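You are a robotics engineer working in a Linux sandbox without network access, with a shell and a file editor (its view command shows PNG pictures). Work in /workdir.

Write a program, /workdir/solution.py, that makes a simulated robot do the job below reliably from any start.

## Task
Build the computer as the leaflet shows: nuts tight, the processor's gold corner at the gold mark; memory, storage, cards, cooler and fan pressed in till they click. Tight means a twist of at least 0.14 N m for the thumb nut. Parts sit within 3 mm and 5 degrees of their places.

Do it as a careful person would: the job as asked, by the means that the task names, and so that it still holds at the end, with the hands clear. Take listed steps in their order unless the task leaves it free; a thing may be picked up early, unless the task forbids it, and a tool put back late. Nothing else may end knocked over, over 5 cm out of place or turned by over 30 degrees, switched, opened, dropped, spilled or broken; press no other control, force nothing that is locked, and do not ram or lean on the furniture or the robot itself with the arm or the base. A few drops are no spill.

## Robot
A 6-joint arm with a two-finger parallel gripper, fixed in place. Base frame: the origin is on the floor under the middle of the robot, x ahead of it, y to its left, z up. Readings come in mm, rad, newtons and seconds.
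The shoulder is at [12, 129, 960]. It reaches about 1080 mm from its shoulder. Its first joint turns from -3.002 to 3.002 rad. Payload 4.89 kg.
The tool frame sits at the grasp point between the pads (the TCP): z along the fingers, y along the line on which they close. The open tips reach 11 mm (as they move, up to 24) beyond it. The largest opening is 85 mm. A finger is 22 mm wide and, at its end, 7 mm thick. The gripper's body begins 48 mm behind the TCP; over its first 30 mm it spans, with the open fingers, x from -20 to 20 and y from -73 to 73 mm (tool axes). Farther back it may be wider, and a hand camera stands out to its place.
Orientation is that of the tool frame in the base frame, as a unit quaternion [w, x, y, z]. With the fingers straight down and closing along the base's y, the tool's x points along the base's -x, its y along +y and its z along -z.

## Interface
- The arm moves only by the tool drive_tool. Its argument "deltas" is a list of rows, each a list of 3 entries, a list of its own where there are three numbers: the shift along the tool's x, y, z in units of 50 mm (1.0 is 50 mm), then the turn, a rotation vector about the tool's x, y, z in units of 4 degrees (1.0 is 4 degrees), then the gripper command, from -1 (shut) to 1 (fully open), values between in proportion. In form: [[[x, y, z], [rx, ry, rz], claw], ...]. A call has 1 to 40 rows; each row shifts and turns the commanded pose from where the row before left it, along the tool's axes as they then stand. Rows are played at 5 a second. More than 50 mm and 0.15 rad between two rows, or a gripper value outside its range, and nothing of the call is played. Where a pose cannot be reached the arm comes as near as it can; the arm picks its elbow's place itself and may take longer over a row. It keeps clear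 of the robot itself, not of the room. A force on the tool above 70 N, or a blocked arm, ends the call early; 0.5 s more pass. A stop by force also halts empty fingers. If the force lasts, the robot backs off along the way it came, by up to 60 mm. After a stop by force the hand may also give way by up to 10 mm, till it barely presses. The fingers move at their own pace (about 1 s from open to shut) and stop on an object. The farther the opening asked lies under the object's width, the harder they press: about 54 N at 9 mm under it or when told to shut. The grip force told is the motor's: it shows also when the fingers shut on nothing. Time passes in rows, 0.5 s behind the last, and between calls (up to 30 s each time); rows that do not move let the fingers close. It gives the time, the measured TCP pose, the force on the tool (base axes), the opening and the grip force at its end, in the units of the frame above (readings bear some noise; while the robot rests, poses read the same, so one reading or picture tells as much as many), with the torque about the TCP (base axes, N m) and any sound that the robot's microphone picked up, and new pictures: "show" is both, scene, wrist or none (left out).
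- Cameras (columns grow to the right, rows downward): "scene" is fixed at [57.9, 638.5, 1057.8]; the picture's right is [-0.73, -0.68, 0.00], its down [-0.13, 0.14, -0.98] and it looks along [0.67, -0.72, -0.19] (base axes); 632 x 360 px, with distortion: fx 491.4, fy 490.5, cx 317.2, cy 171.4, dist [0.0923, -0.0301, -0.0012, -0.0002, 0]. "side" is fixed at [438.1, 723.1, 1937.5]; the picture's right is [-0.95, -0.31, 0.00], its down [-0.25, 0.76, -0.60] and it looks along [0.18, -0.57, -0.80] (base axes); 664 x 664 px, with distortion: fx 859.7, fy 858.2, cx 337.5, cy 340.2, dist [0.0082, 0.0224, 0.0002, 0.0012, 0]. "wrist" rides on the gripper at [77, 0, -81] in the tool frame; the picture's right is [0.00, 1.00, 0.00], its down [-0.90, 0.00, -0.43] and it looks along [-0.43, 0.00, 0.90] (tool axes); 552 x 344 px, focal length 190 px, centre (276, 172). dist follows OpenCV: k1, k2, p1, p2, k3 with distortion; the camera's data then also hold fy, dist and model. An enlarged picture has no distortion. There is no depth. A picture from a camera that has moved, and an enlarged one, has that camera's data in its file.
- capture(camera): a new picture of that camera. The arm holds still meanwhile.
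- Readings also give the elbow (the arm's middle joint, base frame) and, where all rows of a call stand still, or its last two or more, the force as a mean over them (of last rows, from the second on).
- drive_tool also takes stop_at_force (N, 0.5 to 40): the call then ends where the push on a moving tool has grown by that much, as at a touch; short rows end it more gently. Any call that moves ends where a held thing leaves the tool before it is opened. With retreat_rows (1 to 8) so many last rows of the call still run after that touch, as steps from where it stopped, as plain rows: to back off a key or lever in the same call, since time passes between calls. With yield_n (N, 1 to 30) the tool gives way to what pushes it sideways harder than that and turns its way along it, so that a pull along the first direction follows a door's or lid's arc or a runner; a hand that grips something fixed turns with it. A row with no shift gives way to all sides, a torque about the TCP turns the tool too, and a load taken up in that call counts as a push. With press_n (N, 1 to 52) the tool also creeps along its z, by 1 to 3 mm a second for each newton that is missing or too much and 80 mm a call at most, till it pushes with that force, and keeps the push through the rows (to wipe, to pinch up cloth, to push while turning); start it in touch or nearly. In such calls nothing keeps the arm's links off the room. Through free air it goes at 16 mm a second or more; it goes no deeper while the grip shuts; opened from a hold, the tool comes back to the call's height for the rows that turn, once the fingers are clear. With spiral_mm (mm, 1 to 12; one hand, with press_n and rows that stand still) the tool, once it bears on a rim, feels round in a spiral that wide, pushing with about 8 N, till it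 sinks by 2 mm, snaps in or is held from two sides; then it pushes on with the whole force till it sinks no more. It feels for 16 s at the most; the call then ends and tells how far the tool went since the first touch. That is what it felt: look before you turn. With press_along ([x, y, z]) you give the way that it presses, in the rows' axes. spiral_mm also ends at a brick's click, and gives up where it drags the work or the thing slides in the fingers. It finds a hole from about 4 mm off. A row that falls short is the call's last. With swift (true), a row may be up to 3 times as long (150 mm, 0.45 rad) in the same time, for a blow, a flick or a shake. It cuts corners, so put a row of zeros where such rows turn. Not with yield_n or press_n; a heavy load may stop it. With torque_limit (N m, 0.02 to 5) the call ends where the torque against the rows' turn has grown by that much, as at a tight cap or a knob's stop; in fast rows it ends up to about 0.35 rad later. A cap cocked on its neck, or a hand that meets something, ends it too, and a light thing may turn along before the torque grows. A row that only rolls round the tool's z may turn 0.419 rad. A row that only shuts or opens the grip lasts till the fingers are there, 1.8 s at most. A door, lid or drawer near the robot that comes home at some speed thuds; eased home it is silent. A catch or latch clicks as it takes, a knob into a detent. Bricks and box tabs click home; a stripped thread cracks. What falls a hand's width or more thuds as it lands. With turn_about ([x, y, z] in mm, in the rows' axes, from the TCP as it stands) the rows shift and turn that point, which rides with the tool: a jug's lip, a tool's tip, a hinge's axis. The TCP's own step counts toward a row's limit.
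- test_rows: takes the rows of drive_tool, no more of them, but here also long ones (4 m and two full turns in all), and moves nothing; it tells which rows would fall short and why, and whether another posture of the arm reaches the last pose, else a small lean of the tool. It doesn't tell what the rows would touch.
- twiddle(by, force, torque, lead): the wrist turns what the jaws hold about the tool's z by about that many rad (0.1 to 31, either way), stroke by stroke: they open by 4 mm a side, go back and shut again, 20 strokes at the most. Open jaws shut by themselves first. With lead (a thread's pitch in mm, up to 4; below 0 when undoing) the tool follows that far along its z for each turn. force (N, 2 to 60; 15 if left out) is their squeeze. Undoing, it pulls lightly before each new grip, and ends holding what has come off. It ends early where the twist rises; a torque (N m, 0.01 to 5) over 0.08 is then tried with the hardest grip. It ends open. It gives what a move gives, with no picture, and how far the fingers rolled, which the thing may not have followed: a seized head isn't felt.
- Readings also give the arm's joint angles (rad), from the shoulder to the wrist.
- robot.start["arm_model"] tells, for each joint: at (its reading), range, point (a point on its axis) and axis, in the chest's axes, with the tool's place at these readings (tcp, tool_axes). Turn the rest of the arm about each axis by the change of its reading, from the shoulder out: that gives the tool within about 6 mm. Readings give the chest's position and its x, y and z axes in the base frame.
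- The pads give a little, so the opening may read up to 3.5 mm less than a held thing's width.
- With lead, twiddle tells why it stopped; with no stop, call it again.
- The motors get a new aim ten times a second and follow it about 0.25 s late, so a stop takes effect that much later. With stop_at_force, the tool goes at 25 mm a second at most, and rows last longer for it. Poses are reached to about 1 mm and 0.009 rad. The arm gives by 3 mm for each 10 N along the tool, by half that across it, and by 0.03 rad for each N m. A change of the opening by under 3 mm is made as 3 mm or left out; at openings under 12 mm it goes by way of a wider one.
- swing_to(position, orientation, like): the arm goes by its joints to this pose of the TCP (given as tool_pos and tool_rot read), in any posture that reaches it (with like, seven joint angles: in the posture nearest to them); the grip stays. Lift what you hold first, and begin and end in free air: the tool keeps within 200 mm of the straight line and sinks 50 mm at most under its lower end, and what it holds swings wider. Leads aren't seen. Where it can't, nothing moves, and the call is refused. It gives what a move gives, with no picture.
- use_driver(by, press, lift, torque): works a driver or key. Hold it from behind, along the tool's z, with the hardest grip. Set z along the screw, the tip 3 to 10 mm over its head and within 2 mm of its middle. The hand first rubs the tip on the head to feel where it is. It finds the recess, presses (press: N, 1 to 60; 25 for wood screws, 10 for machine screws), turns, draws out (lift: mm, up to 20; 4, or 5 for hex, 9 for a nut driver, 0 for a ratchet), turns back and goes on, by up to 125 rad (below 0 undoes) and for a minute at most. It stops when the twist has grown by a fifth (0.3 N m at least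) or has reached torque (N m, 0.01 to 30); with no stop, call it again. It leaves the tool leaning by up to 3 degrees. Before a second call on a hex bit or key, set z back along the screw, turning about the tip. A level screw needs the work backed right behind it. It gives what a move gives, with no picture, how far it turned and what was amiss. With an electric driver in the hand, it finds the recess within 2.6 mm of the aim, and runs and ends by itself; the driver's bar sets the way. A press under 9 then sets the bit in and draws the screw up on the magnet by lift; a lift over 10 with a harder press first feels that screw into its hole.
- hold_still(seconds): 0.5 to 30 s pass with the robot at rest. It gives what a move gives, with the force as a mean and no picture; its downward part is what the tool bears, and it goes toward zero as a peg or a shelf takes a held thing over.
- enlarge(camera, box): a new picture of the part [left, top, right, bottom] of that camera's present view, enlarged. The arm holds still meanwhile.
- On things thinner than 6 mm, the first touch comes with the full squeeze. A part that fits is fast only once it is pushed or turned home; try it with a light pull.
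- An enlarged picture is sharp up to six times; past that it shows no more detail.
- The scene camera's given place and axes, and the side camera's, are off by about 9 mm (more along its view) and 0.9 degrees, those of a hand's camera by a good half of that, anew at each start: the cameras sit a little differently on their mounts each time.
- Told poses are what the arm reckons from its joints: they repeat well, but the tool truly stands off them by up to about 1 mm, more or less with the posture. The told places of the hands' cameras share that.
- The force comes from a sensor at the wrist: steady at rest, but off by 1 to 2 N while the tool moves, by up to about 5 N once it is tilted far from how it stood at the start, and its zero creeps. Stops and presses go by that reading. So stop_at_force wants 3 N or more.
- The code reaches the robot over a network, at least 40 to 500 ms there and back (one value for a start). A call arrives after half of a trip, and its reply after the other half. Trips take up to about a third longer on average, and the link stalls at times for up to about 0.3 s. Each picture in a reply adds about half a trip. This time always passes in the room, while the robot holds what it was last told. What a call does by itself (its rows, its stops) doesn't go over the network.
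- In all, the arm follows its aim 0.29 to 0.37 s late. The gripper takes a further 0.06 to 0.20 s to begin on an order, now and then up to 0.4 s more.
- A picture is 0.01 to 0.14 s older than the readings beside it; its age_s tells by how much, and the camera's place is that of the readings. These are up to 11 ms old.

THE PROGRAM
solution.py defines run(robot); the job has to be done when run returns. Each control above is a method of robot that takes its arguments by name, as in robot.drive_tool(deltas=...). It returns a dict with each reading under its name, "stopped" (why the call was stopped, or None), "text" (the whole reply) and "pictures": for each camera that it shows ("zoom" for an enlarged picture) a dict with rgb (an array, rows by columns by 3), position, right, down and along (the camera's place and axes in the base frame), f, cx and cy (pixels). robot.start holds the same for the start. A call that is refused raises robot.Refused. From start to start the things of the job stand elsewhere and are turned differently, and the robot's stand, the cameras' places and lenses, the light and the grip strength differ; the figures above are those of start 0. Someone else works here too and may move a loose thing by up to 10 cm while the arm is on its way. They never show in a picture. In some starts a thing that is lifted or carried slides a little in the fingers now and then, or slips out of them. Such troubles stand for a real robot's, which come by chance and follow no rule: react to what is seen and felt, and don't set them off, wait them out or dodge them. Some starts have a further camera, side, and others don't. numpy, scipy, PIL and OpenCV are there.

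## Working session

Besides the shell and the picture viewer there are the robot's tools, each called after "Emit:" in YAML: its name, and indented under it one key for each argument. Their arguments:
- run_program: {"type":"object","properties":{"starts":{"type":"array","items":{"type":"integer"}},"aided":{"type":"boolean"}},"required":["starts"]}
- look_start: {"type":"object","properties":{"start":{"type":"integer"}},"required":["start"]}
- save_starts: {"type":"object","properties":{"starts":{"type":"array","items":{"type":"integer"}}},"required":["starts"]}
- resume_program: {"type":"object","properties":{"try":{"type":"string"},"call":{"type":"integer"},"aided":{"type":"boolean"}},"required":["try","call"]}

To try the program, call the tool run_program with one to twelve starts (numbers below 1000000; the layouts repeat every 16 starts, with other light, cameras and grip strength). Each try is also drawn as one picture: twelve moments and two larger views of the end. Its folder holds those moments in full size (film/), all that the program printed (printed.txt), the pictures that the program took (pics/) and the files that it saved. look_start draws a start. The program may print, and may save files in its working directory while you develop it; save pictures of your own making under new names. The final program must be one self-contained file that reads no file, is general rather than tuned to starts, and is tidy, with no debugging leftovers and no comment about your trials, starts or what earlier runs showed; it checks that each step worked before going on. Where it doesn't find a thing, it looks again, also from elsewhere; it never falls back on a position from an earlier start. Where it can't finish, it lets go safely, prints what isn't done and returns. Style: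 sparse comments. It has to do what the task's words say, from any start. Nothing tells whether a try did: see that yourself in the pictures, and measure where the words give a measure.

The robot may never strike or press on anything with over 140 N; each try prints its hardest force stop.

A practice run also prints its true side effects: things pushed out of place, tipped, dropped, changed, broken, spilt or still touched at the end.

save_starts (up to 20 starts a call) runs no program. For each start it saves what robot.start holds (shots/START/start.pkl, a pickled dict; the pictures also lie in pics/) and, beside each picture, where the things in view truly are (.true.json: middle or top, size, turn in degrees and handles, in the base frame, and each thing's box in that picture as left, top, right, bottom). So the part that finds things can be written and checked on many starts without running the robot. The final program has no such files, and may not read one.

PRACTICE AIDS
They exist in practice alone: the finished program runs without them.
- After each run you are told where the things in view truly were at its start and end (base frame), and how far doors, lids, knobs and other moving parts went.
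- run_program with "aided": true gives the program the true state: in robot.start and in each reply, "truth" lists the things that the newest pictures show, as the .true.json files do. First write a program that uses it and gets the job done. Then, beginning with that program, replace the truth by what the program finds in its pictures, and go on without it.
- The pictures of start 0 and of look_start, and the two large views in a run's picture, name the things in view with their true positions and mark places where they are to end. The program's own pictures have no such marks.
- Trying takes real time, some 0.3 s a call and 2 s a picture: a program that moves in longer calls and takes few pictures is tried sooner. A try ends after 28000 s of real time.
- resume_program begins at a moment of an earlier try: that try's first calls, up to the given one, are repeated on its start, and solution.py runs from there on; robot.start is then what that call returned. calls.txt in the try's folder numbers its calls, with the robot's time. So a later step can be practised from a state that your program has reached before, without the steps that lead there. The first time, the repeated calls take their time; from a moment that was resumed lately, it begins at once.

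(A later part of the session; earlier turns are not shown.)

```bash
cd /workdir; cat src/b_vision.py
```

```text
# ---------------------------------------------------------------- models and pictures

RED, BROWN, COPPER, GOLD, GREEN, BLUE, NAVY, BLACK, DARK, PALE = range(10)


class Shape:
    """Edge samples of a part, spots of known colour, and the boxes that make up its body."""

    def __init__(self, step=2.0):
        self.step = step
        self.points, self.tangents, self.bulge = np.zeros((0, 3)), np.zeros((0, 3)), np.zeros(0)
        self.low, self.high = np.zeros((0, 3)), np.zeros((0, 3))
        self.spots, self.colours = np.zeros((0, 3)), np.zeros(0, int)

    def add(self, points, tangents, bulge=0.0):
        self.points = np.vstack([self.points, points])
        self.tangents = np.vstack([self.tangents, np.broadcast_to(tangents, points.shape)])
        self.bulge = np.r_[self.bulge, np.full(len(points), bulge)]
        return self

    def line(self, a, b, bulge=0.0):
        a, b = np.array(a, float), np.array(b, float)
        length = np.linalg.norm(b - a)
        if length > 2.5:
            t = np.linspace(1 / length, 1 - 1 / length, max(2, int(length / self.step)))
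            self.add(a + t[:, None] * (b - a), (b - a) / length, bulge)
        return self

    def loop(self, corners):
        for a, b in zip(corners, corners[1:] + corners[:1]):
            self.line(a, b)
        return self

    def rect(self, x0, x1, y0, y1, z):
        return self.loop([(x0, y0, z), (x1, y0, z), (x1, y1, z), (x0, y1, z)])

    def circle(self, centre, radius, u=X, v=Y):
        a = np.linspace(0, 2 * np.pi, max(16, int(2 * np.pi * radius / self.step)), endpoint=False)[:, None]
        return self.add(centre + radius * (np.cos(a) * u + np.sin(a) * v), np.cos(a) * v - np.sin(a) * u)

    def solid(self, x0, x1, y0, y1, z0, z1):
        self.low = np.vstack([self.low, (x0, y0, z0)])
        self.high = np.vstack([self.high, (x1, y1, z1)])
        return self

    def box(self, x0, x1, y0, y1, z0, z1, foot=True):
        self.rect(x0, x1, y0, y1, z1)
        if foot:
            self.rect(x0, x1, y0, y1, z0)
        for x in (x0, x1):
            for y in (y0, y1):
                self.line((x, y, z0), (x, y, z1))
        return self.solid(x0, x1, y0, y1, z0, z1)

    def walls(self, x, y, dx, dy, wall, z0, z1):
        """A rim around an opening that reaches dx and dy either way from (x, y)."""
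        x0, x1, y0, y1 = x - dx - wall, x + dx + wall, y - dy - wall, y + dy + wall
        self.rect(x0, x1, y0, y1, z1).rect(x0, x1, y0, y1, z0).rect(x - dx, x + dx, y - dy, y + dy, z1)
        self.solid(x0, x - dx, y0, y1, z0, z1).solid(x + dx, x1, y0, y1, z0, z1)
        return self.solid(x0, x1, y0, y - dy, z0, z1).solid(x0, x1, y + dy, y1, z0, z1)

    def rod(self, x, y, z0, z1, radius):
        for bulge in (radius, -radius):
            self.line((x, y, z0), (x, y, z1), bulge)
        return self

    def drum(self, x, y, z0, z1, radius, foot=True):
        self.rod(x, y, z0, z1, radius).circle((x, y, z1), radius)
        if foot:
            self.circle((x, y, z0), radius)
        for a in np.radians([15, 35, 55, 75]):
            dx, dy = radius * np.cos(a), radius * np.sin(a)
            self.solid(x - dx, x + dx, y - dy, y + dy, z0, z1)
        return self

    def paint(self, colour, xs, ys, zs):
        spots = np.stack(np.meshgrid(xs, ys, zs), -1).reshape(-1, 3)
        self.spots, self.colours = np.vstack([self.spots, spots]), np.r_[self.colours, np.full(len(spots), colour)]
        return self

    def include(self, other, offset):
        for name in ('points', 'low', 'high', 'spots'):
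            setattr(self, name, np.vstack([getattr(self, name), getattr(other, name) + offset]))
        for name in ('tangents', 'bulge', 'colours'):
            setattr(self, name, np.concatenate([getattr(self, name), getattr(other, name)]))
        return self

    @property
    def middle(self):
        volumes = np.prod(self.high - self.low, axis=1)
        return volumes @ (self.low + self.high) / 2 / volumes.sum()

    def corners(self, T):
        mix = np.array(list(np.ndindex(2, 2, 2)))[:, None]
        return apply(T, (self.low * mix + self.high * (1 - mix)).reshape(-1, 3))

    def boxes(self, T):
        """Rows of centre, three axes and half sizes, for the solids at this pose."""
        axes = np.broadcast_to(T[:3, :3].T, (len(self.low), 3, 3))
        centres, halves = apply(T, (self.low + self.high) / 2), (self.high - self.low) / 2
        return np.concatenate([centres[:, None], axes, halves[:, None]], 1)

    def hides(self, eye, points, margin=-0.15):
        """Which of the points are out of sight from the eye, all in the shape's frame."""
        if not len(self.low) or not len(points):
            return np.zeros(len(points), bool)
        ray = (points - eye)[:, None, :]
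        ray = np.where(np.abs(ray) < 1e-9, 1e-9, ray)
        a, b = (self.low - margin - eye) / ray, (self.high + margin - eye) / ray
        near, far = np.minimum(a, b).max(2), np.maximum(a, b).min(2)
        return ((near < far) & (near < 1) & (far > 0)).any(1)


def camera_pose(picture):
    axes = np.stack([picture[k] for k in ('right', 'down', 'along')], 1).astype(float)
    return pose(picture['position'], Rotation.from_matrix(axes).as_matrix())


class View:
    """A picture with its camera. The mount corrects the camera's told place, white its colour cast.
    Screens are the robot's own bodies, as (shape, pose) pairs."""

    def __init__(self, picture, tool, screens, mount, white):
        self.rgb = np.ascontiguousarray(picture['rgb'])
        self.f, self.centre = float(picture['f']), np.float32([picture['cx'], picture['cy']]) - 0.5
        self.told, self.tool, self.screens, self.mount, self.white = camera_pose(picture), tool, screens, mount, white
        self.size = np.array(self.rgb.shape[1::-1])
        self.blurred = {}

    @property
    def camera(self):
        return self.told @ self.mount

    def from_tool(self):
        """The same view in the tool's frame, in which a held part stands still."""
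        view, back = copy.copy(self), inv(self.tool)
        view.told, view.tool, view.screens = back @ self.told, np.eye(4), [(s, back @ T) for s, T in self.screens]
        return view

    def pixels(self, local):
        return self.f * local[..., :2] / np.maximum(local[..., 2:], 1) + self.centre

    def project(self, points):
        return self.pixels(apply(inv(self.camera), points))

    def on_level(self, uv, z):
        camera = self.camera
        uv = (np.asarray(uv, float) - self.centre) / self.f
        ray = np.concatenate([uv, np.ones(uv.shape[:-1] + (1,))], -1) @ camera[:3, :3].T
        return camera[:3, 3] + ray * (z - camera[2, 3]) / ray[..., 2:]

    def inside(self, uv, border=0):
        u, v, (right, bottom) = uv[..., 0], uv[..., 1], self.size - 1 - border
        return (u >= border) & (v >= border) & (u <= right) & (v <= bottom)

    def sample(self, uv, blur=0.7):
        """Colours at these pixels, on a scale that lifts the dark ones."""
        if blur not in self.blurred:
            self.blurred[blur] = cv2.GaussianBlur(16 * np.sqrt(self.rgb.astype(np.float32) + 8), (0, 0), blur)
        flat_uv = uv.reshape(-1, 2).astype(np.float32)
        grid = np.zeros((-(-len(flat_uv) // 1024) * 1024, 2), np.float32)
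        grid[:len(flat_uv)] = flat_uv
        colours = cv2.remap(self.blurred[blur], grid.reshape(-1, 1024, 2), None, cv2.INTER_LINEAR,
                            borderMode=cv2.BORDER_REPLICATE)
        return colours.reshape(-1, 3)[:len(flat_uv)].reshape(uv.shape[:-1] + (3,))

    def masks(self):
        rgb = cv2.GaussianBlur(self.rgb / (255 * self.white), (0, 0), 0.7).astype(np.float32)
        hue, rich, bright = cv2.split(cv2.cvtColor(rgb, cv2.COLOR_RGB2HSV))
        hue, usual = (hue + 30) % 360 - 30, np.percentile(bright, 65)
        rich = rich * (bright > 0.06)
        bands = [(-20, 6, 0.3), (2, 17, 0.3), (12, 35, 0.35), (33, 68, 0.22), (100, 175, 0.22), (190, 250, 0.28),
                 (210, 250, 0.66)]
        masks = [(hue > low) & (hue < high) & (rich > least) for low, high, least in bands]
        masks += [(bright < share * usual) & (rich < 0.4) for share in (0.45, 0.72)]
        return np.array(masks + [(bright > 0.95 * usual) & (rich < 0.25)])

    def coloured(self, uv, colours):
        u, v = np.moveaxis(np.clip(np.rint(uv), 0, self.size - 1).astype(int), -1, 0)
        return self.masks[colours, v, u] & self.inside(uv)

    def blobs(self, colour, level, least, most):
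        """Middles, on that level, of the patches of a colour whose area lies between least and most."""
        mask = self.masks[colour].astype(np.uint8)
        scale = (self.camera[2, 3] - level) / self.f
        kernel = np.ones((1 + 2 * int(np.sqrt(least) / scale / 8),) * 2, np.uint8)
        mask = cv2.morphologyEx(cv2.morphologyEx(mask, cv2.MORPH_CLOSE, kernel), cv2.MORPH_OPEN, kernel)
        found = []
        for contour in cv2.findContours(mask, cv2.RETR_LIST, cv2.CHAIN_APPROX_NONE)[0]:
            if len(contour) < 5 or cv2.contourArea(contour, True) > 0:
                continue
            rim = self.on_level(contour[:, 0], level)
            if np.all((rim - self.camera[:3, 3]) @ self.camera[:3, 2] > 0):
                middle, sides, _ = cv2.minAreaRect(rim[:, :2].astype(np.float32))
                if least < (sides[0] + scale) * (sides[1] + scale) < most:
                    found.append(np.r_[middle, level])
        return found

    def blocked(self, points, others=()):
        """Which points the robot or the other (shape, pose) pairs cover."""
        hidden = np.zeros(len(points), bool)
        for shape, T, margin in [(*thing, 0.3) for thing in self.screens] + [(*thing, -0.1) for thing in others]:
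            back = inv(T)
            hidden |= shape.hides(apply(back, self.camera[:3, 3]), apply(back, points), margin)
        return hidden

    def outline(self, shape, T, others=()):
        """The shape's edge points and tangents that this view should show, in the shape's frame."""
        eye = apply(inv(T), self.camera[:3, 3])
        side = np.cross(shape.tangents, unit(shape.points - eye))
        slant = np.linalg.norm(side, axis=1)
        points = shape.points + shape.bulge[:, None] * side / np.maximum(slant, 1e-6)[:, None]
        local = apply(inv(self.camera) @ T, points)
        keep = np.flatnonzero(self.inside(self.pixels(local), 4) & (local[:, 2] > 20) & (slant > 0.25))
        keep = keep[~shape.hides(eye, points[keep])]
        keep = keep[~self.blocked(apply(T, points[keep]), others)]
        return points[keep], shape.tangents[keep]

    def spots(self, shape, T, others=()):
        """The shape's coloured spots that this view should show, and their colours."""
        local = apply(inv(self.camera) @ T, shape.spots)
        keep = self.inside(self.pixels(local), 2) & (local[:, 2] > 20)
        keep &= ~shape.hides(apply(inv(T), self.camera[:3, 3]), shape.spots)
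        keep &= ~self.blocked(apply(T, shape.spots), others)
        return shape.spots[keep], shape.colours[keep]

    def edges_near(self, T, points, tangents, reach):
        """Pixel, normal, mm per pixel, and offsets and strengths of the edges that cross each normal."""
        to_camera = inv(self.camera) @ T
        local = apply(to_camera, points)
        uv = self.pixels(local)
        along = unit(self.pixels(apply(to_camera, points + 0.2 * tangents)) - uv)
        normal = along[:, ::-1] * (1, -1)
        scale = local[:, 2] / self.f
        half = int(np.clip(reach / np.median(scale), 3, 60)) + 2
        steps = np.arange(-half, half + 1.0)
        spread = np.linspace(-1, 1, 5)[:, None] * np.clip(0.7 / np.median(scale), 1, 4)
        profile = self.sample(uv[:, None, None] + steps[:, None, None] * normal[:, None, None]
                              + spread * along[:, None, None]).mean(2)
        slope = np.linalg.norm(profile[:, 2:] - profile[:, :-2], axis=2) / 2
        a, b, c = slope[:, :-2], slope[:, 1:-1], slope[:, 2:]
        peak = (b > a) & (b >= c) & (b > 2.0)
        offset = steps[2:-2] + 0.5 * (a - c) / np.minimum(a - 2 * b + c, -1e-6)
        peak &= self.inside(uv[:, None] + offset[..., None] * normal[:, None], 1.5)
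        return uv, normal, scale, offset, np.where(peak, b, 0)


PLANAR = (50, 50, 1e-3, 1e-6, 1e-6, 1)
FREE = (50, 50, 20, 0.3, 0.3, 1)


class Fit:
    """A shape's pose, fitted to the edges in some views. Slack is how far each of its six coordinates may stray."""

    def __init__(self, shape, T, views, slack=PLANAR, others=(), frame=None):
        self.shape, self.T, self.views, self.others = shape, T, views, others
        self.frame = np.eye(4) if frame is None else frame
        self.start, self.slack = T, np.array(slack, float)
        self.seen, self.support, self.sigma = 0, 0.0, np.full(6, np.inf)

    def measure(self, reach):
        self.marks = []
        for view in self.views:
            points, tangents = view.outline(self.shape, self.T, self.others)
            if len(points):
                self.marks.append((view, points) + view.edges_near(self.T, points, tangents, reach))

    def equations(self, width):
        """Normal equations for the pose (first six) and the camera's mount (last six)."""
        H, g, self.hits = np.zeros((12, 12)), np.zeros(12), []
        for view, points, uv, normal, scale, offset, strength in self.marks:
            to_camera = inv(view.camera) @ self.T
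            local = apply(to_camera, points)
            miss = (offset - ((view.pixels(local) - uv) * normal).sum(1)[:, None]) * scale[:, None]
            spread = np.maximum(width, 0.7 * scale)[:, None]
            weight = strength / (strength + 6) * np.exp(-0.5 * (miss / spread) ** 2)
            rows = np.arange(len(points))
            best = weight.argmax(1)
            miss, weight = miss[rows, best], weight[rows, best]
            pull = np.c_[normal, -(normal * local[:, :2]).sum(1) / local[:, 2]]
            own = pull @ to_camera[:3, :3] @ self.frame[:3, :3]
            J = np.c_[own, np.cross(apply(inv(self.frame), points), own), -pull, -np.cross(local, pull)]
            trust = weight / np.maximum(0.5, 1.5 * scale) ** 2
            H += J.T @ (J * trust[:, None])
            g += J.T @ (miss * trust)
            self.hits.append(np.minimum(1, weight / 0.3) * (np.abs(miss) < np.maximum(0.5, 1.2 * scale)))
        self.seen = sum(map(len, self.hits))
        self.support = sum(hits.sum() for hits in self.hits) / max(self.seen, 1)
        strayed = as_six(inv(self.start @ self.frame) @ self.T @ self.frame)
        H[:6, :6] += np.diag(self.slack ** -2)
        g[:6] -= strayed / self.slack ** 2
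        return H, g

    def move(self, six):
        self.T = self.T @ self.frame @ nudge(six) @ inv(self.frame)

    def refine(self, widths=(1.0, 0.5, 0.3)):
        for width in widths:
            self.measure(3 * width + 0.5)
            for _ in range(6):
                H, g = self.equations(width)
                self.move(np.linalg.solve(H[:6, :6], g[:6]))
        self.sigma = np.sqrt(np.diag(np.linalg.inv(H[:6, :6])))
        return self

    def colour_match(self):
        hits = [view.coloured(view.project(apply(self.T, spots)), colours)
                for view in self.views for spots, colours in [view.spots(self.shape, self.T, self.others)]]
        return (np.concatenate(hits).sum() + 0.5) / (sum(map(len, hits)) + 1)

    def quality(self):
        return self.support * np.sqrt(self.colour_match()) * min(1, self.seen / (0.3 * len(self.shape.points)))

    def evidence(self, other):
        """The support among those edges that would show elsewhere in the other fit."""
        total, count = 4.0, 8
        for (view, points, _, normal, scale, _, _), hits in zip(self.marks, self.hits):
            moved = view.project(apply(other.T, points)) - view.project(apply(self.T, points))
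            telling = np.abs((moved * normal).sum(1)) * scale > 0.8
            total, count = total + hits[telling].sum(), count + telling.sum()
        return total / count

    def search(self, spans, grain):
        """Moves to the best pose on a grid that reaches spans either way in each of the six coordinates."""
        self.score = 0.0
        sights = [(view, *view.outline(self.shape, self.T, self.others), *view.spots(self.shape, self.T, self.others))
                  for view in self.views]
        sights = [s for s in sights if len(s[1]) > 3]
        if not sights:
            return self
        arm = np.sqrt(np.mean(apply(inv(self.frame), np.vstack([s[1] for s in sights])) ** 2) * 3)
        axes = [np.linspace(-s, s, 2 * int(np.ceil(s * (arm if k > 2 else 1) / grain)) + 1)
                for k, s in enumerate(spans)]
        grid = np.stack(np.meshgrid(*axes, indexing='ij'), -1).reshape(-1, 6).astype(np.float32)
        turns = Rotation.from_rotvec(grid[:, 3:]).as_matrix().astype(np.float32)
        edges, colour = np.zeros((2, len(grid)))
        total, used, painted = sum(len(s[1]) for s in sights), 0, 0
        for view, points, tangents, spots, colours in sights:
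            pick = np.linspace(0, len(points) - 1, min(len(points), 3 + 200 * len(points) // total)).astype(int)
            used, painted = used + len(pick), painted + len(spots)
            to_camera = (inv(view.camera) @ self.T @ self.frame).astype(np.float32)
            points, spots = (apply(inv(self.frame), p).astype(np.float32) for p in (points[pick], spots))
            tangents = (tangents[pick] @ self.frame[:3, :3]).astype(np.float32)
            blur = max(0.8, round(grain * view.f / np.median(apply(to_camera, points)[:, 2])) / 2)
            for i in range(0, len(grid), 500):
                R = (to_camera[:3, :3] @ turns[i:i + 500]).transpose(0, 2, 1)
                origin = (grid[i:i + 500, :3] @ to_camera[:3, :3].T + to_camera[:3, 3])[:, None]
                local = points @ R + origin
                uv = view.pixels(local)
                along = view.pixels(local + tangents @ R) - uv
                normal = along[..., ::-1] * np.float32([blur, -blur]) / np.hypot(along[..., :1], along[..., 1:] + 1e-6)
                step = view.sample(uv + normal, blur) - view.sample(uv - normal, blur)
                step = np.sqrt(np.einsum('...k,...k', step, step))
                edges[i:i + 500] += (step / (step + 15) * view.inside(uv)).sum(1)
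                colour[i:i + 500] += view.coloured(view.pixels(spots @ R + origin), colours).sum(1)
        score = edges / used + 0.4 * colour / (painted + 2)
        self.score = score.max()
        self.move(grid[score.argmax()].astype(float))
        return self


def calibrate(fit, mount):
    """Fits the pose and, in place, the mount that the views share. Each view first finds its edges alone."""
    alone = [Fit(fit.shape, fit.T, [view], (20, 20, 10, 0.02, 0.02, 0.03), fit.others) for view in fit.views]
    alone = [f.search((15, 15, 8, 0, 0, 0.015), 3).refine((2, 1, 0.5)) for f in alone]
    fit.marks = [mark for f in alone if f.support > 0.6 for mark in f.marks]
    slack = np.array([8, 8, 8, 0.02, 0.02, 0.02])
    for width in (20, 5, 2, 1, 0.5, 0.3):
        if width < 2:
            fit.measure(3 * width + 0.5)
        for _ in range(6):
            H, g = fit.equations(width)
            H[6:, 6:] += np.diag(slack ** -2)
            g[6:] -= as_six(mount) / slack ** 2
            step = np.linalg.solve(H, g)
            fit.move(step[:6])
            mount[:] = mount @ nudge(step[6:])
    return fit


def register(view, shape, T, point, span, others):
    """Corrects, in place, the mount of a far view so that it shows the shape at T; False if it doesn't fit."""
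    frame = inv(T) @ pose(point, view.camera[:3, :3])
    fit = Fit(shape, T, [view], (span, span, span / 2) + (span / 1500,) * 3, others, frame)
    if span > 10:
        fit.search((span, span, 0, 0, 0, 0.02), 3).refine((3, 2))
    fit.search((2, 2, 0, 0, 0, 0), 0.7).refine()
    say('register', (as_six(inv(T @ frame) @ fit.T @ frame) * (1, 1, 1, 1e3, 1e3, 1e3)).round(1), 'sup %.2f' % fit.support, fit.seen)  # dev
    fits = bool(fit.support > 0.6 and fit.seen > 40)
    if fits:
        view.mount[:] = inv(view.told) @ T @ inv(fit.T) @ view.camera
    return fits
```

```bash
cd /workdir; cat src/e_bench.py src/f_grips.py
```

```text
# ---------------------------------------------------------------- what stands where

DESK_GUESS = 740.0
ROOM = (Shape().solid(-1500, 540, -265, 600, -100, -TRAY_HEIGHT).solid(535, 640, -900, 600, -100, 1500)
        .solid(-900, -470, 5, 95, -TRAY_HEIGHT, 35))
LEAFLET_LEAN = turn(X, 62 * DEG)


class Bench:
    """The parts with their poses, as far as they are known, and the search for them in pictures."""

    def __init__(self):
        self.parts = make_parts()
        self.tray, self.rack, self.board = (self.parts[name] for name in ('tray', 'rack', 'mainboard'))
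        self.tray.fixed = self.rack.fixed = True
        self.scenery = []

    @property
    def desk(self):
        return DESK_GUESS if self.tray.T is None else self.tray.T[2, 3] - TRAY_HEIGHT

    def loose(self):
        return [part for part in self.parts.values() if not part.fixed]

    def others(self, *without):
        return self.scenery + [(p.shape, p.T) for p in self.parts.values() if p.T is not None and p not in without]

    def obstacles(self, *without):
        room = [] if self.tray.T is None else [(ROOM, self.tray.T)]
        floor = Shape().solid(-2000, 2000, -2000, 2000, 0, self.desk - (0 if not room else 60))
        return np.concatenate([shape.boxes(T) for shape, T in self.others(*without) + room + [(floor, np.eye(4))]])

    def on_desk(self, point):
        if self.tray.T is None:
            return np.hypot(*point[:2]) < 1300
        x, y, _ = apply(inv(self.tray.T), point)
        return -620 < x < 540 and -300 < y < 330

    def relief(self, points, part):
        """The level distance from each point to each solid of the other things, and the solids' tops."""
        boxes = np.concatenate([shape.boxes(T) for shape, T in self.others(part)])
        offset = np.einsum('pbk,bjk->pbj', (points[:, None] - boxes[:, 0]) * (1, 1, 0), boxes[:, 1:4])
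        tops = boxes[:, 0, 2] + np.abs(boxes[:, 1:4, 2] * boxes[:, 4]).sum(1)
        return np.linalg.norm(np.maximum(np.abs(offset) - boxes[:, 4], 0), axis=2), tops

    def free_spots(self, part, avoid=None):
        """The three best places on the desk for the part, with their costs."""
        local = np.array([(x, y, -TRAY_HEIGHT) for x in range(-440, 500, 15) for y in range(-220, 120, 15)])
        grid = apply(self.tray.T, local)
        room = np.min([self.relief(grid, part)[0].min(1), local[:, 1] + 255, 510 - local[:, 0], local[:, 0] + 460], 0)
        reach = np.linalg.norm((grid - SHOULDER)[:, :2], axis=1)
        cost = np.linalg.norm((grid - part.middle)[:, :2], axis=1) / 200 + np.maximum(0, np.abs(reach - 690) - 110) / 50
        cost += np.maximum(0, part.radius + 30 - room) / 12
        if avoid is not None:
            cost += np.maximum(0, part.radius + 160 - np.linalg.norm((grid - avoid)[:, :2], axis=1)) / 10
        spots = []
        for _ in range(3):
            best = cost.argmin()
            spots.append((cost[best], grid[best]))
            cost[np.linalg.norm(grid - grid[best], axis=1) < 90] = np.inf
        return [(extra - spots[0][0], spot) for extra, spot in spots]

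    def ledges(self, part, rest):
        """Places near the corners of the power supply's top where a flat part can lie and stick out."""
        supply = self.parts['power supply']
        size = np.ptp(part.shape.corners(rest), axis=0)
        if supply.T is None or supply.T[2, 2] < 0.99 or size[2] > 20 or not part.fold or part.kind == 'storage module':
            return []
        inset = np.minimum(size[:2].min() / 4, supply.shape.high[0, :2])
        return [supply.T @ flat(*(supply.shape.high[0] - (*inset, 0)) * (x, y, 1), k * np.pi / 2) @ part.resting(rest)
                for x in ((-1, 1) if inset[0] < 17 else (0,)) for y in (-1, 1) for k in range(4)]

    def stops(self, part, avoid=None):
        """Poses in which the part can be put down, as (cost, number of its rest, pose), the cheapest first."""
        others = np.concatenate([shape.boxes(T) for shape, T in self.others(part)])
        spots, stops = self.free_spots(part, avoid), []
        for k, rest in enumerate(part.rests):
            for cost, spot in spots:
                poses = [flat(*spot, yaw_of(self.tray.T) + yaw) @ part.resting(rest) for yaw in part.yaws(rest, 12)]
                stops += [(cost + min(k, 1), k, T) for T in poses if clearance(part.shape.boxes(T), others, 8) >= 8]
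            stops += [(2, -1 - k, T) for T in self.ledges(part, rest)]
        return sorted(stops, key=lambda stop: stop[0])

    def guesses(self, part, views, level):
        """Rough poses and search frames, one for each sign and each unexplained patch of the part's colour."""
        grounds = self.tray, self.rack, self.board, self.parts['pad']
        standing, all_others = self.others(part, *grounds), self.others(part)
        for rest, anchor, span in part.signs:
            height = apply(rest, anchor)[2] - part.shape.corners(rest)[:, 2].min()
            tried = []
            for view in views:
                for middle in view.blobs(part.cue, level + height, *part.bounds):
                    if not self.on_desk(middle) or any(np.linalg.norm(middle - other) < span for other in tried):
                        continue
                    behind = view.on_level(view.project(middle[None]), level)
                    if not view.blocked(middle[None], all_others)[0] and not view.blocked(behind, standing)[0]:
                        tried.append(middle)
                        yield shift(*middle), shift(*anchor) @ inv(rest), span

    def find(self, part, views, shape=None):
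        """The best fit of the part as it is laid out, anywhere in these views, or None."""
        shape, others = shape or part.shape, self.others(part)
        sectors = 8 // part.fold if part.fold else 1
        rough = []
        for place, frame, span in self.guesses(part, views, self.desk):
            spans, grain = (span, span, 0, 0, 0, np.pi / 8 if part.fold else 0), np.clip(span / 4, 1.5, 5)
            fits = [Fit(shape, place @ turn(Z, k * np.pi / 4) @ inv(frame), views, PLANAR, others, frame)
                    for k in range(sectors)]
            rough += [(fit.search(spans, grain), grain) for fit in fits]
        best, least = None, 0.45
        for fit, grain in sorted(rough, key=lambda pair: -pair[0].score)[:8]:
            fit.search((grain, grain, 0, 0, 0, 0.08 if part.fold else 0), 1.5).refine((2, 1, 0.5))
            quality = fit.quality()
            say('    cand', part.name, fit.T[:3, 3].round(), round(fit.score, 2), round(fit.support, 2), round(fit.colour_match(), 2), fit.seen, round(quality, 2))  # dev
            if quality > least:
                best, least = fit, quality
        return best

    def find_leaflet(self, views):
        self.scenery = []
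        start = self.tray.T @ shift(60, 195, -TRAY_HEIGHT) @ LEAFLET_LEAN
        fit = Fit(leaflet_shape(), start, views, (50, 50, 1e-3, 0.05, 1e-6, 1), self.others(), inv(LEAFLET_LEAN))
        fit.search((140, 65, 0, 0, 0, 0.2), 7).refine((4, 2, 1))
        say('leaflet', as_six(inv(self.tray.T) @ fit.T @ inv(LEAFLET_LEAN)), fit.support, fit.colour_match())  # dev
        self.scenery = [(fit.shape, fit.T if fit.support > 0.5 else start @ fit.frame @ shift(y=-50) @ LEAFLET_LEAN)]

    def find_rack(self, views):
        stocked = rack_shape()
        for name, place in RACK_PLACES.items():
            stocked.include(self.parts[name].shape, place)
        fit = self.find(self.rack, views, shape=stocked)
        if fit is not None:
            self.rack.T = fit.T
            for name, place in RACK_PLACES.items():
                self.parts[name].T, self.parts[name].racked = fit.T @ shift(*place), True
        return fit

    def find_loose(self, views):
        """Looks for all that lies on the desk and has no known place."""
        pad = self.parts['pad']
        for part in self.loose():
            if part.T is None:
                fit = self.find_on_pad(views) if part.name == 'processor' and pad.T is not None else None
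                if part.name in RACK_PLACES:
                    fit = self.find_in_rack(part, views)
                    part.racked = fit is not None
                fit = fit or self.find(part, views)
                if fit is not None:
                    part.T = fit.T
                say('found', part.name, None if fit is None else (as_six(fit.T), round(fit.quality(), 2)))  # dev

    def find_in_rack(self, part, views):
        if self.rack.T is None:
            return None
        T = self.rack.T @ shift(*RACK_PLACES[part.name])
        fit = Fit(part.shape, T, views, (30, 2, 1, 0.03, 1e-6, 0.02), self.others(part))
        fit.search((30, 2, 0, 0, 0, 0), 1).refine()
        return fit if fit.quality() > 0.45 else None

    def find_on_pad(self, views):
        processor, pad = self.parts['processor'], self.parts['pad']
        fits = [Fit(processor.shape, pad.T @ flat(0, 0, PAD_HEIGHT, k * np.pi / 2), views, PLANAR, self.others(processor))
                .search((8, 8, 0, 0, 0, 0.3), 1.5).refine() for k in range(4)]
        best = max(fits, key=Fit.quality)
        return best if best.quality() > 0.45 else None

    def levels(self, point, part):
        """The heights on which a fallen part may rest around the point."""
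        ring = part.radius * 0.6 * np.exp(2j * np.pi * np.arange(12) / 12)
        apart, tops = self.relief(point + np.c_[np.r_[0, ring.real], np.r_[0, ring.imag], np.zeros(13)], part)
        low, high = np.percentile(np.where(apart < 1, tops, self.desk).max(1), (20, 80))
        return [low] if high < low + 4 else [low, min(high, low + 15)]

    def seeds(self, part, views, near, radius):
        """Points around which to search for a fallen part, and how far: patches of its colour if it is small,
        else tiles all over the area."""
        if not part.fold:
            level, seeds = self.desk + 12, []
            small = [(p.shape, p.T) for p in self.parts.values() if not p.fold and p.T is not None]
            for view in views:
                for middle in view.blobs(part.cue, level, *part.bounds):
                    if self.on_desk(middle) and not view.blocked(middle[None], small)[0]:
                        if all(np.linalg.norm(middle - other) > 10 for other, _ in seeds):
                            seeds.append((middle, 14))
            return seeds
        if near is None:
            return []
        steps = np.arange(-(radius // 40) * 40, radius + 1, 40)
        tiles = [np.r_[near[:2] + (x, y), self.desk] for x in steps for y in steps if np.hypot(x, y) <= radius]
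        return [(tile, 20) for tile in tiles if self.on_desk(tile)]

    def locate(self, part, views, seeds, poses):
        """The best fit of a fallen part, lying or leaning in any way near a seed, or near one of the poses; or None."""
        others, rough = self.others(part), []
        grain = np.clip(part.radius / 12, 2, 5)
        for seed, span in seeds:
            for level in self.levels(seed, part):
                for rest in part.rests:
                    lying, yaws = part.resting(rest), part.yaws(rest, 8)
                    spans = (span, span, 0, 0, 0, np.pi / 8 if len(yaws) > 1 else 0)
                    rough += [Fit(part.shape, flat(*seed[:2], level, yaw) @ lying, views, FREE, others, inv(lying))
                              .search(spans, grain) for yaw in yaws]
        rough = sorted(rough, key=lambda fit: -fit.score)[:10]
        rough += [Fit(part.shape, T, views, FREE, others, shift(*part.shape.middle) @ inv(pose(rotation=T[:3, :3])))
                  for T in poses]
        fits = []
        for fit in rough:
            fit.start = fit.T
            fit.search((grain, grain, 2 * grain, 0.25, 0.25, 0), grain).search((2, 2, 2, 0.05, 0.05, 0.05), 2)
            fits.append(fit.refine((2, 1, 0.5)))
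            say('    cand', part.name, apply(fit.T, part.shape.middle).round(), fit.T[2, :3], round(fit.score, 2), round(fit.support, 2), round(fit.colour_match(), 2), fit.seen, round(fit.quality(), 2))  # dev
        best = max(fits, key=Fit.quality, default=None)
        return best if best is not None and best.quality() > 0.45 else None


# ---------------------------------------------------------------- where to take hold

PAD_DEPTH, TIP_ROOM = 10.0, 0.7
TILTS = (0, 8, -8, 15, -15, 22, -22, 30, -30)
STEEP = TILTS + (38, -38, 45, -45, 52, -52, 60, -60, 68, -68)
STOP_COST, GOOD_ENOUGH, RACK_LIFT = 5.0, 8.0, 32.0


class Grip:
    """The tool's pose in a part's frame, with the fingers' ends around a point. A grip that feels is taken with the
    fingertips resting on what lies under the part; only one that seats may put the part in its place."""

    def __init__(self, point, rotation, width, gape, cost, feels=False, seats=True):
        self.point, self.width, self.gape, self.cost, self.feels, self.seats = point, width, gape, cost, feels, seats
        self.pads = shift(z=tip_reach(width) - PAD_DEPTH)
        self.T = shift(*point) @ rotation @ inv(self.pads)
        self.label = (np.round(point).astype(int).tolist(), rotation[:3, 2].round(1).tolist(), 'xyz'[np.abs(rotation[:3, 1]).argmax()])  # dev

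    def opening(self, angle=0.0):
        return min(FULL_OPEN, self.width + self.gape + 30 * abs(angle))


def grips(points, width, gape, yaws=(0,), tilts=TILTS, cost=0.0, feels=False):
    """Grips from above at these points, of which the first is the best."""
    return [Grip(point, hand(yaw * DEG, tilt * DEG), width, gape,
                 cost + abs(tilt) / 15 + np.linalg.norm(np.subtract(point, points[0])) / 12, feels)
            for point in points for yaw in yaws for tilt in tilts]


def pinches(bounds, axis, gape=8.0, cost=3.0, seats=True):
    """Grips across a box, from all round the closing axis, that keep the fingertips short of its far faces."""
    low, high = np.reshape(bounds, (3, 2)).T
    middle, half, found = (low + high) / 2, (high - low) / 2, []
    for angle in np.radians(np.arange(0, 360, 15)):
        way = (np.cos(angle) * np.roll(axis, 1) + np.sin(angle) * np.roll(axis, 2)).round(6)
        ahead, aside = np.abs(way), np.sqrt(1 - way ** 2)
        tips = np.max([(PAD_DEPTH - back) * ahead + side * aside for back, side in ((0, 6), (1.7, 9.3), (5, 11))], 0)
        point = middle - np.sign(way) * np.maximum(tips + TIP_ROOM - half, 0)
        point -= way * max(0, (half / np.maximum(ahead, 1e-6)).min() - 22)
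        feels = bool(np.any((half < tips + 1) & (ahead > 0.2)))
        for y in (axis, -axis):
            rotation = pose(rotation=np.stack([cross(y, way), y, way], 1))
            found.append(Grip(point, rotation, 2 * half @ axis, gape, cost, feels, seats))
    return found


GRIPS = {
    'spacer': grips([(0, 0, 13)], 12.8, 12) + pinches((-6.4, 6.4, -6.4, 6.4, 0, 14), Y),
    'nut': [grip for tilt in TILTS for grip in grips([(0, 0, 13 + abs(tilt) / 14)], 20.8, 7, tilts=[tilt])]
    + pinches((-10.4, 10.4, -10.4, 10.4, 2, 14.8), Y, seats=False),
    'mainboard': grips([(-97.2, y, 20) for y in (4, -12, 20)], 23.8, 9, (90, -90)),
    'processor': grips([(0, 0, PAD_DEPTH + 1.2 + TIP_ROOM)], 36.4, 4.4, (0, 180), TILTS[:3], feels=True)
    + pinches((-18.6, 18.6, -22.5, 22.5, 0, 4.2), X, 6, 4, False)
    + pinches((-18.6, 18.6, -22.5, 22.5, 0, 4.2), Y, 6, 4, False)
    + [Grip((0, 21.5 * end, 2.1), turn(Z, (1 - end) * np.pi / 2) @ turn(X, np.pi / 2) @ turn(Z, roll), 4.2, 10, 4,
            seats=False) for end in (-1, 1) for roll in (0, np.pi)],
    'storage module': grips([(x, 0, z) for z in (14, 17) for x in (0, 14, -14, 28, -28)], 21.8, 8)
    + grips([(0, 0, 14)], 79.8, 6, (90,), cost=4)
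    + [grip for axis in (X, Y, Z) for grip in pinches((-39.9, 39.9, -10.9, 10.9, 0, 14), axis, 6, 4, False)],
    'memory stick': grips([(x, 0, 30) for x in (0, 15, -15, 30, -30, 42, -42)], 6.2, 9, (0,), STEEP)
    + [grip for x in (0, 30, -30) for grip in pinches((x - 36, x + 36, -3.1, 3.1, 0, 36), Z, 8, 3 + abs(x) / 20, False)],
    'graphics card': grips([(x, -7.3, z) for z in (59, 66) for x in (5, -10, 20, -25, 35, -36)], 16.3, 10, (0, 180), STEEP)
    + pinches((-40, 40, -15.5, 0.8, 0, 68), Z, seats=False) + pinches((43, 81, -15.5, 0.8, 8, 68), Z, 8, 5, False),
    'network card': grips([(x, -1.5, z) for z in (50, 44, 55) for x in (0, -9, 6)], 4.6, 9, (0, 180), STEEP)
    + pinches((-20, 15, -3.8, -0.8, 25, 53), Z, 6, 3, False) + pinches((-20, 15, -3.8, -0.8, 25, 53), X, 6, 3, False)
    + pinches((-20, 15, -3.8, 0.8, 0, 58), Z, 6, 4, False),
    'drive': grips([(x, 0, z) for z in (58, 66) for x in (0, 15, -15, 30, -30)], 7, 10, (0,), STEEP)
    + pinches((-49.8, 49.8, -3.5, 3.5, 0, 69.7), Z, seats=False),
    'power supply': grips([(0, y, 66) for y in (0, 12, -12)], 39.4, 12, (90,), STEEP)
    + pinches((-19.7, 19.7, -74.8, 74.8, 0, 81.7), Z, 4, 4, False)
    + pinches((-19.7, 19.7, -74.8, 74.8, 0, 81.7), X, seats=False),
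    'cooler': grips([(0, y, 90) for y in (0, 12, -12, 24, -24)], 40, 12, (90, -90), STEEP)
    + pinches((-20, 20, -41.4, 41.4, 60, 105), X, 8, 4, False) + pinches((-20, 20, -41.4, 41.4, 66, 105), Y, 3, 5, False),
    'fan': grips([(x, 0, 22) for x in (0, 2, -2)], 79.5, 6, (0,), STEEP)
    + pinches((-12.5, 12.5, -39.7, 39.7, -39.7, 39.7), Y, 6, 4, False)
    + pinches((-12.5, 12.5, -39.7, 39.7, -39.7, 39.7), X, 8, 4, False)}


def strain(tool, shut, width, rise, obstacles):
    """How awkward the pose is for the hand, shut or at that width: near the end of its reach, or near other things."""
    spare, roll, back = np.inf, 0.0, tool @ shift(z=-40)
    if tool[2, 2] > 0.1:
        return np.inf
    for T in (raised(tool, rise), tool, back):
        found = posture(T)
        if found is None or found[1] < 4 or abs(found[0][5]) > 2.85:
            return np.inf
        spare, roll = min(spare, found[1]), max(roll, abs(found[0][5]))
    if clearance(np.r_[robot_boxes(tool, width), hand_boxes(tool, shut)], obstacles, 1) < 0.1:
        return np.inf
    room = clearance(robot_boxes(raised(tool, 5), width), obstacles, 6)
    if room < 1 or clearance(robot_boxes(back, width), obstacles, 3) < 2:
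        return np.inf
    return 0.7 * (6 - room) + 0.1 * max(0, 15 - spare) + 0.2 * roll + 2 * (1 + tool[2, 2])


class Stance:
    """A grip on a part at one of its like poses. Where the arm can't reach a true grip, the jaws may stand askew
    by a little; the part lines up with them as it is lifted."""

    def __init__(self, grip, T, askew=np.zeros(3)):
        self.grip, self.T, self.askew, self.cost = grip, T, askew, np.inf
        self.angle = np.linalg.norm(askew)
        self.opening = grip.opening(self.angle)

    def tool(self):
        if not self.angle:
            return self.T @ self.grip.T
        point = shift(*apply(self.T, self.grip.point))
        return point @ turn(self.askew) @ inv(point) @ self.T @ self.grip.T


class Place:
    """A pose that a part has or may be given, and the best stance there for each grip. Onward is the cost of the way
    from there to the goal."""

    def __init__(self, part, T, obstacles, rise=20.0, choices=None, onward=0.0):
        self.part, self.T, self.obstacles, self.rise, self.onward = part, T, obstacles, rise, onward
        self.choices, self.stances = choices, {}

    def leeways(self, T, grip):
        """Turns by which the jaws may stand askew, with their costs."""
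        axis, angles, rate = Z, (), 0
        if self.T is self.part.T and self.part.racked:
            angles, rate = range(2, 34, 2), 0.3
        elif self.T is self.part.T and grip.seats and not grip.feels and abs((T @ grip.T)[2, 1]) < 0.5:
            axis, angles, rate = unit(cross((T @ grip.T)[:3, 1], Z)), (2, 4, 6, 8, 11, 14), 1.0
        return [(np.zeros(3), 0)] + [(axis * side * a * DEG, 1 + rate * a) for a in angles for side in (1, -1)]

    def stance(self, grip):
        if grip not in self.stances:
            best, ground = Stance(grip, self.T), self.part.shape.corners(self.T)[:, 2].min()
            for S in self.part.alike if self.choices is None or grip in self.choices else ():
                for askew, extra in self.leeways(self.T @ S, grip):
                    if extra < best.cost:
                        stance = Stance(grip, self.T @ S, askew)
                        width = stance.opening if self.choices is None else min(stance.opening, grip.width + 5)
                        tool = raised(stance.tool(), 1.5 * (grip.feels and self.choices is None))
                        if tool[2, 3] > ground - 5:
                            stance.cost = extra + strain(tool, grip.width, width, self.rise, self.obstacles)
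                        best = min(best, stance, key=lambda stance: stance.cost)
            self.stances[grip] = best
        return self.stances[grip]


@functools.cache
def usable(part):
    """The grips in which the hand keeps clear of the part itself, the best first."""
    own = part.shape.boxes(UPRIGHT)
    return [grip for grip in sorted(GRIPS[part.kind], key=lambda grip: grip.cost)
            if clearance(hand_boxes(grip.T, grip.opening()), own, 1) > 0.5]


def best_leg(start, end, least=np.inf, known=None):
    """The cost of the way from one place by the other to the goal, if under least, and the stances at both.
    The place whose stances are known best is asked first."""
    found = least, None, None
    for grip in usable(start.part):
        cost = grip.cost + end.onward
        for place in (start, end) if known is start else (end, start):
            cost += place.stance(grip).cost if cost < found[0] else 0
        if cost < found[0]:
            found = cost, start.stance(grip), end.stance(grip)
    return found


def plan(part, goal, obstacles, stops):
    """The cost and both stances of the next leg of a part's way, which may lead by up to three stops."""
    here, targets, places = Place(part, part.T, obstacles, RACK_LIFT if part.racked else 20), [goal], None
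    best = best_leg(here, goal) + (True,)
    for _ in range(3):
        if best[0] < GOOD_ENOUGH or (places and best[1] is not None):
            break
        places = places or [(STOP_COST + cost, rest, Place(part, T, obstacles)) for cost, rest, T in stops()]
        reached = {}
        for extra, rest, place in places:
            if extra < best[0] and place not in targets:
                place.onward = extra + min(best_leg(place, target, best[0] - extra)[0] for target in targets)
                if place.onward < best[0]:
                    reached.setdefault(rest, []).append(place)
                    best = min(best, best_leg(here, place, best[0], here) + (False,), key=lambda leg: leg[0])
        targets = [place for alike in reached.values() for place in sorted(alike, key=lambda p: p.onward)[:2]]
        if not targets:
            break
    say('PLAN', part.name, best[1] and (best[1].grip.label, round(best[1].angle / DEG)), round(best[0], 1), best[3])  # dev
    return best
```

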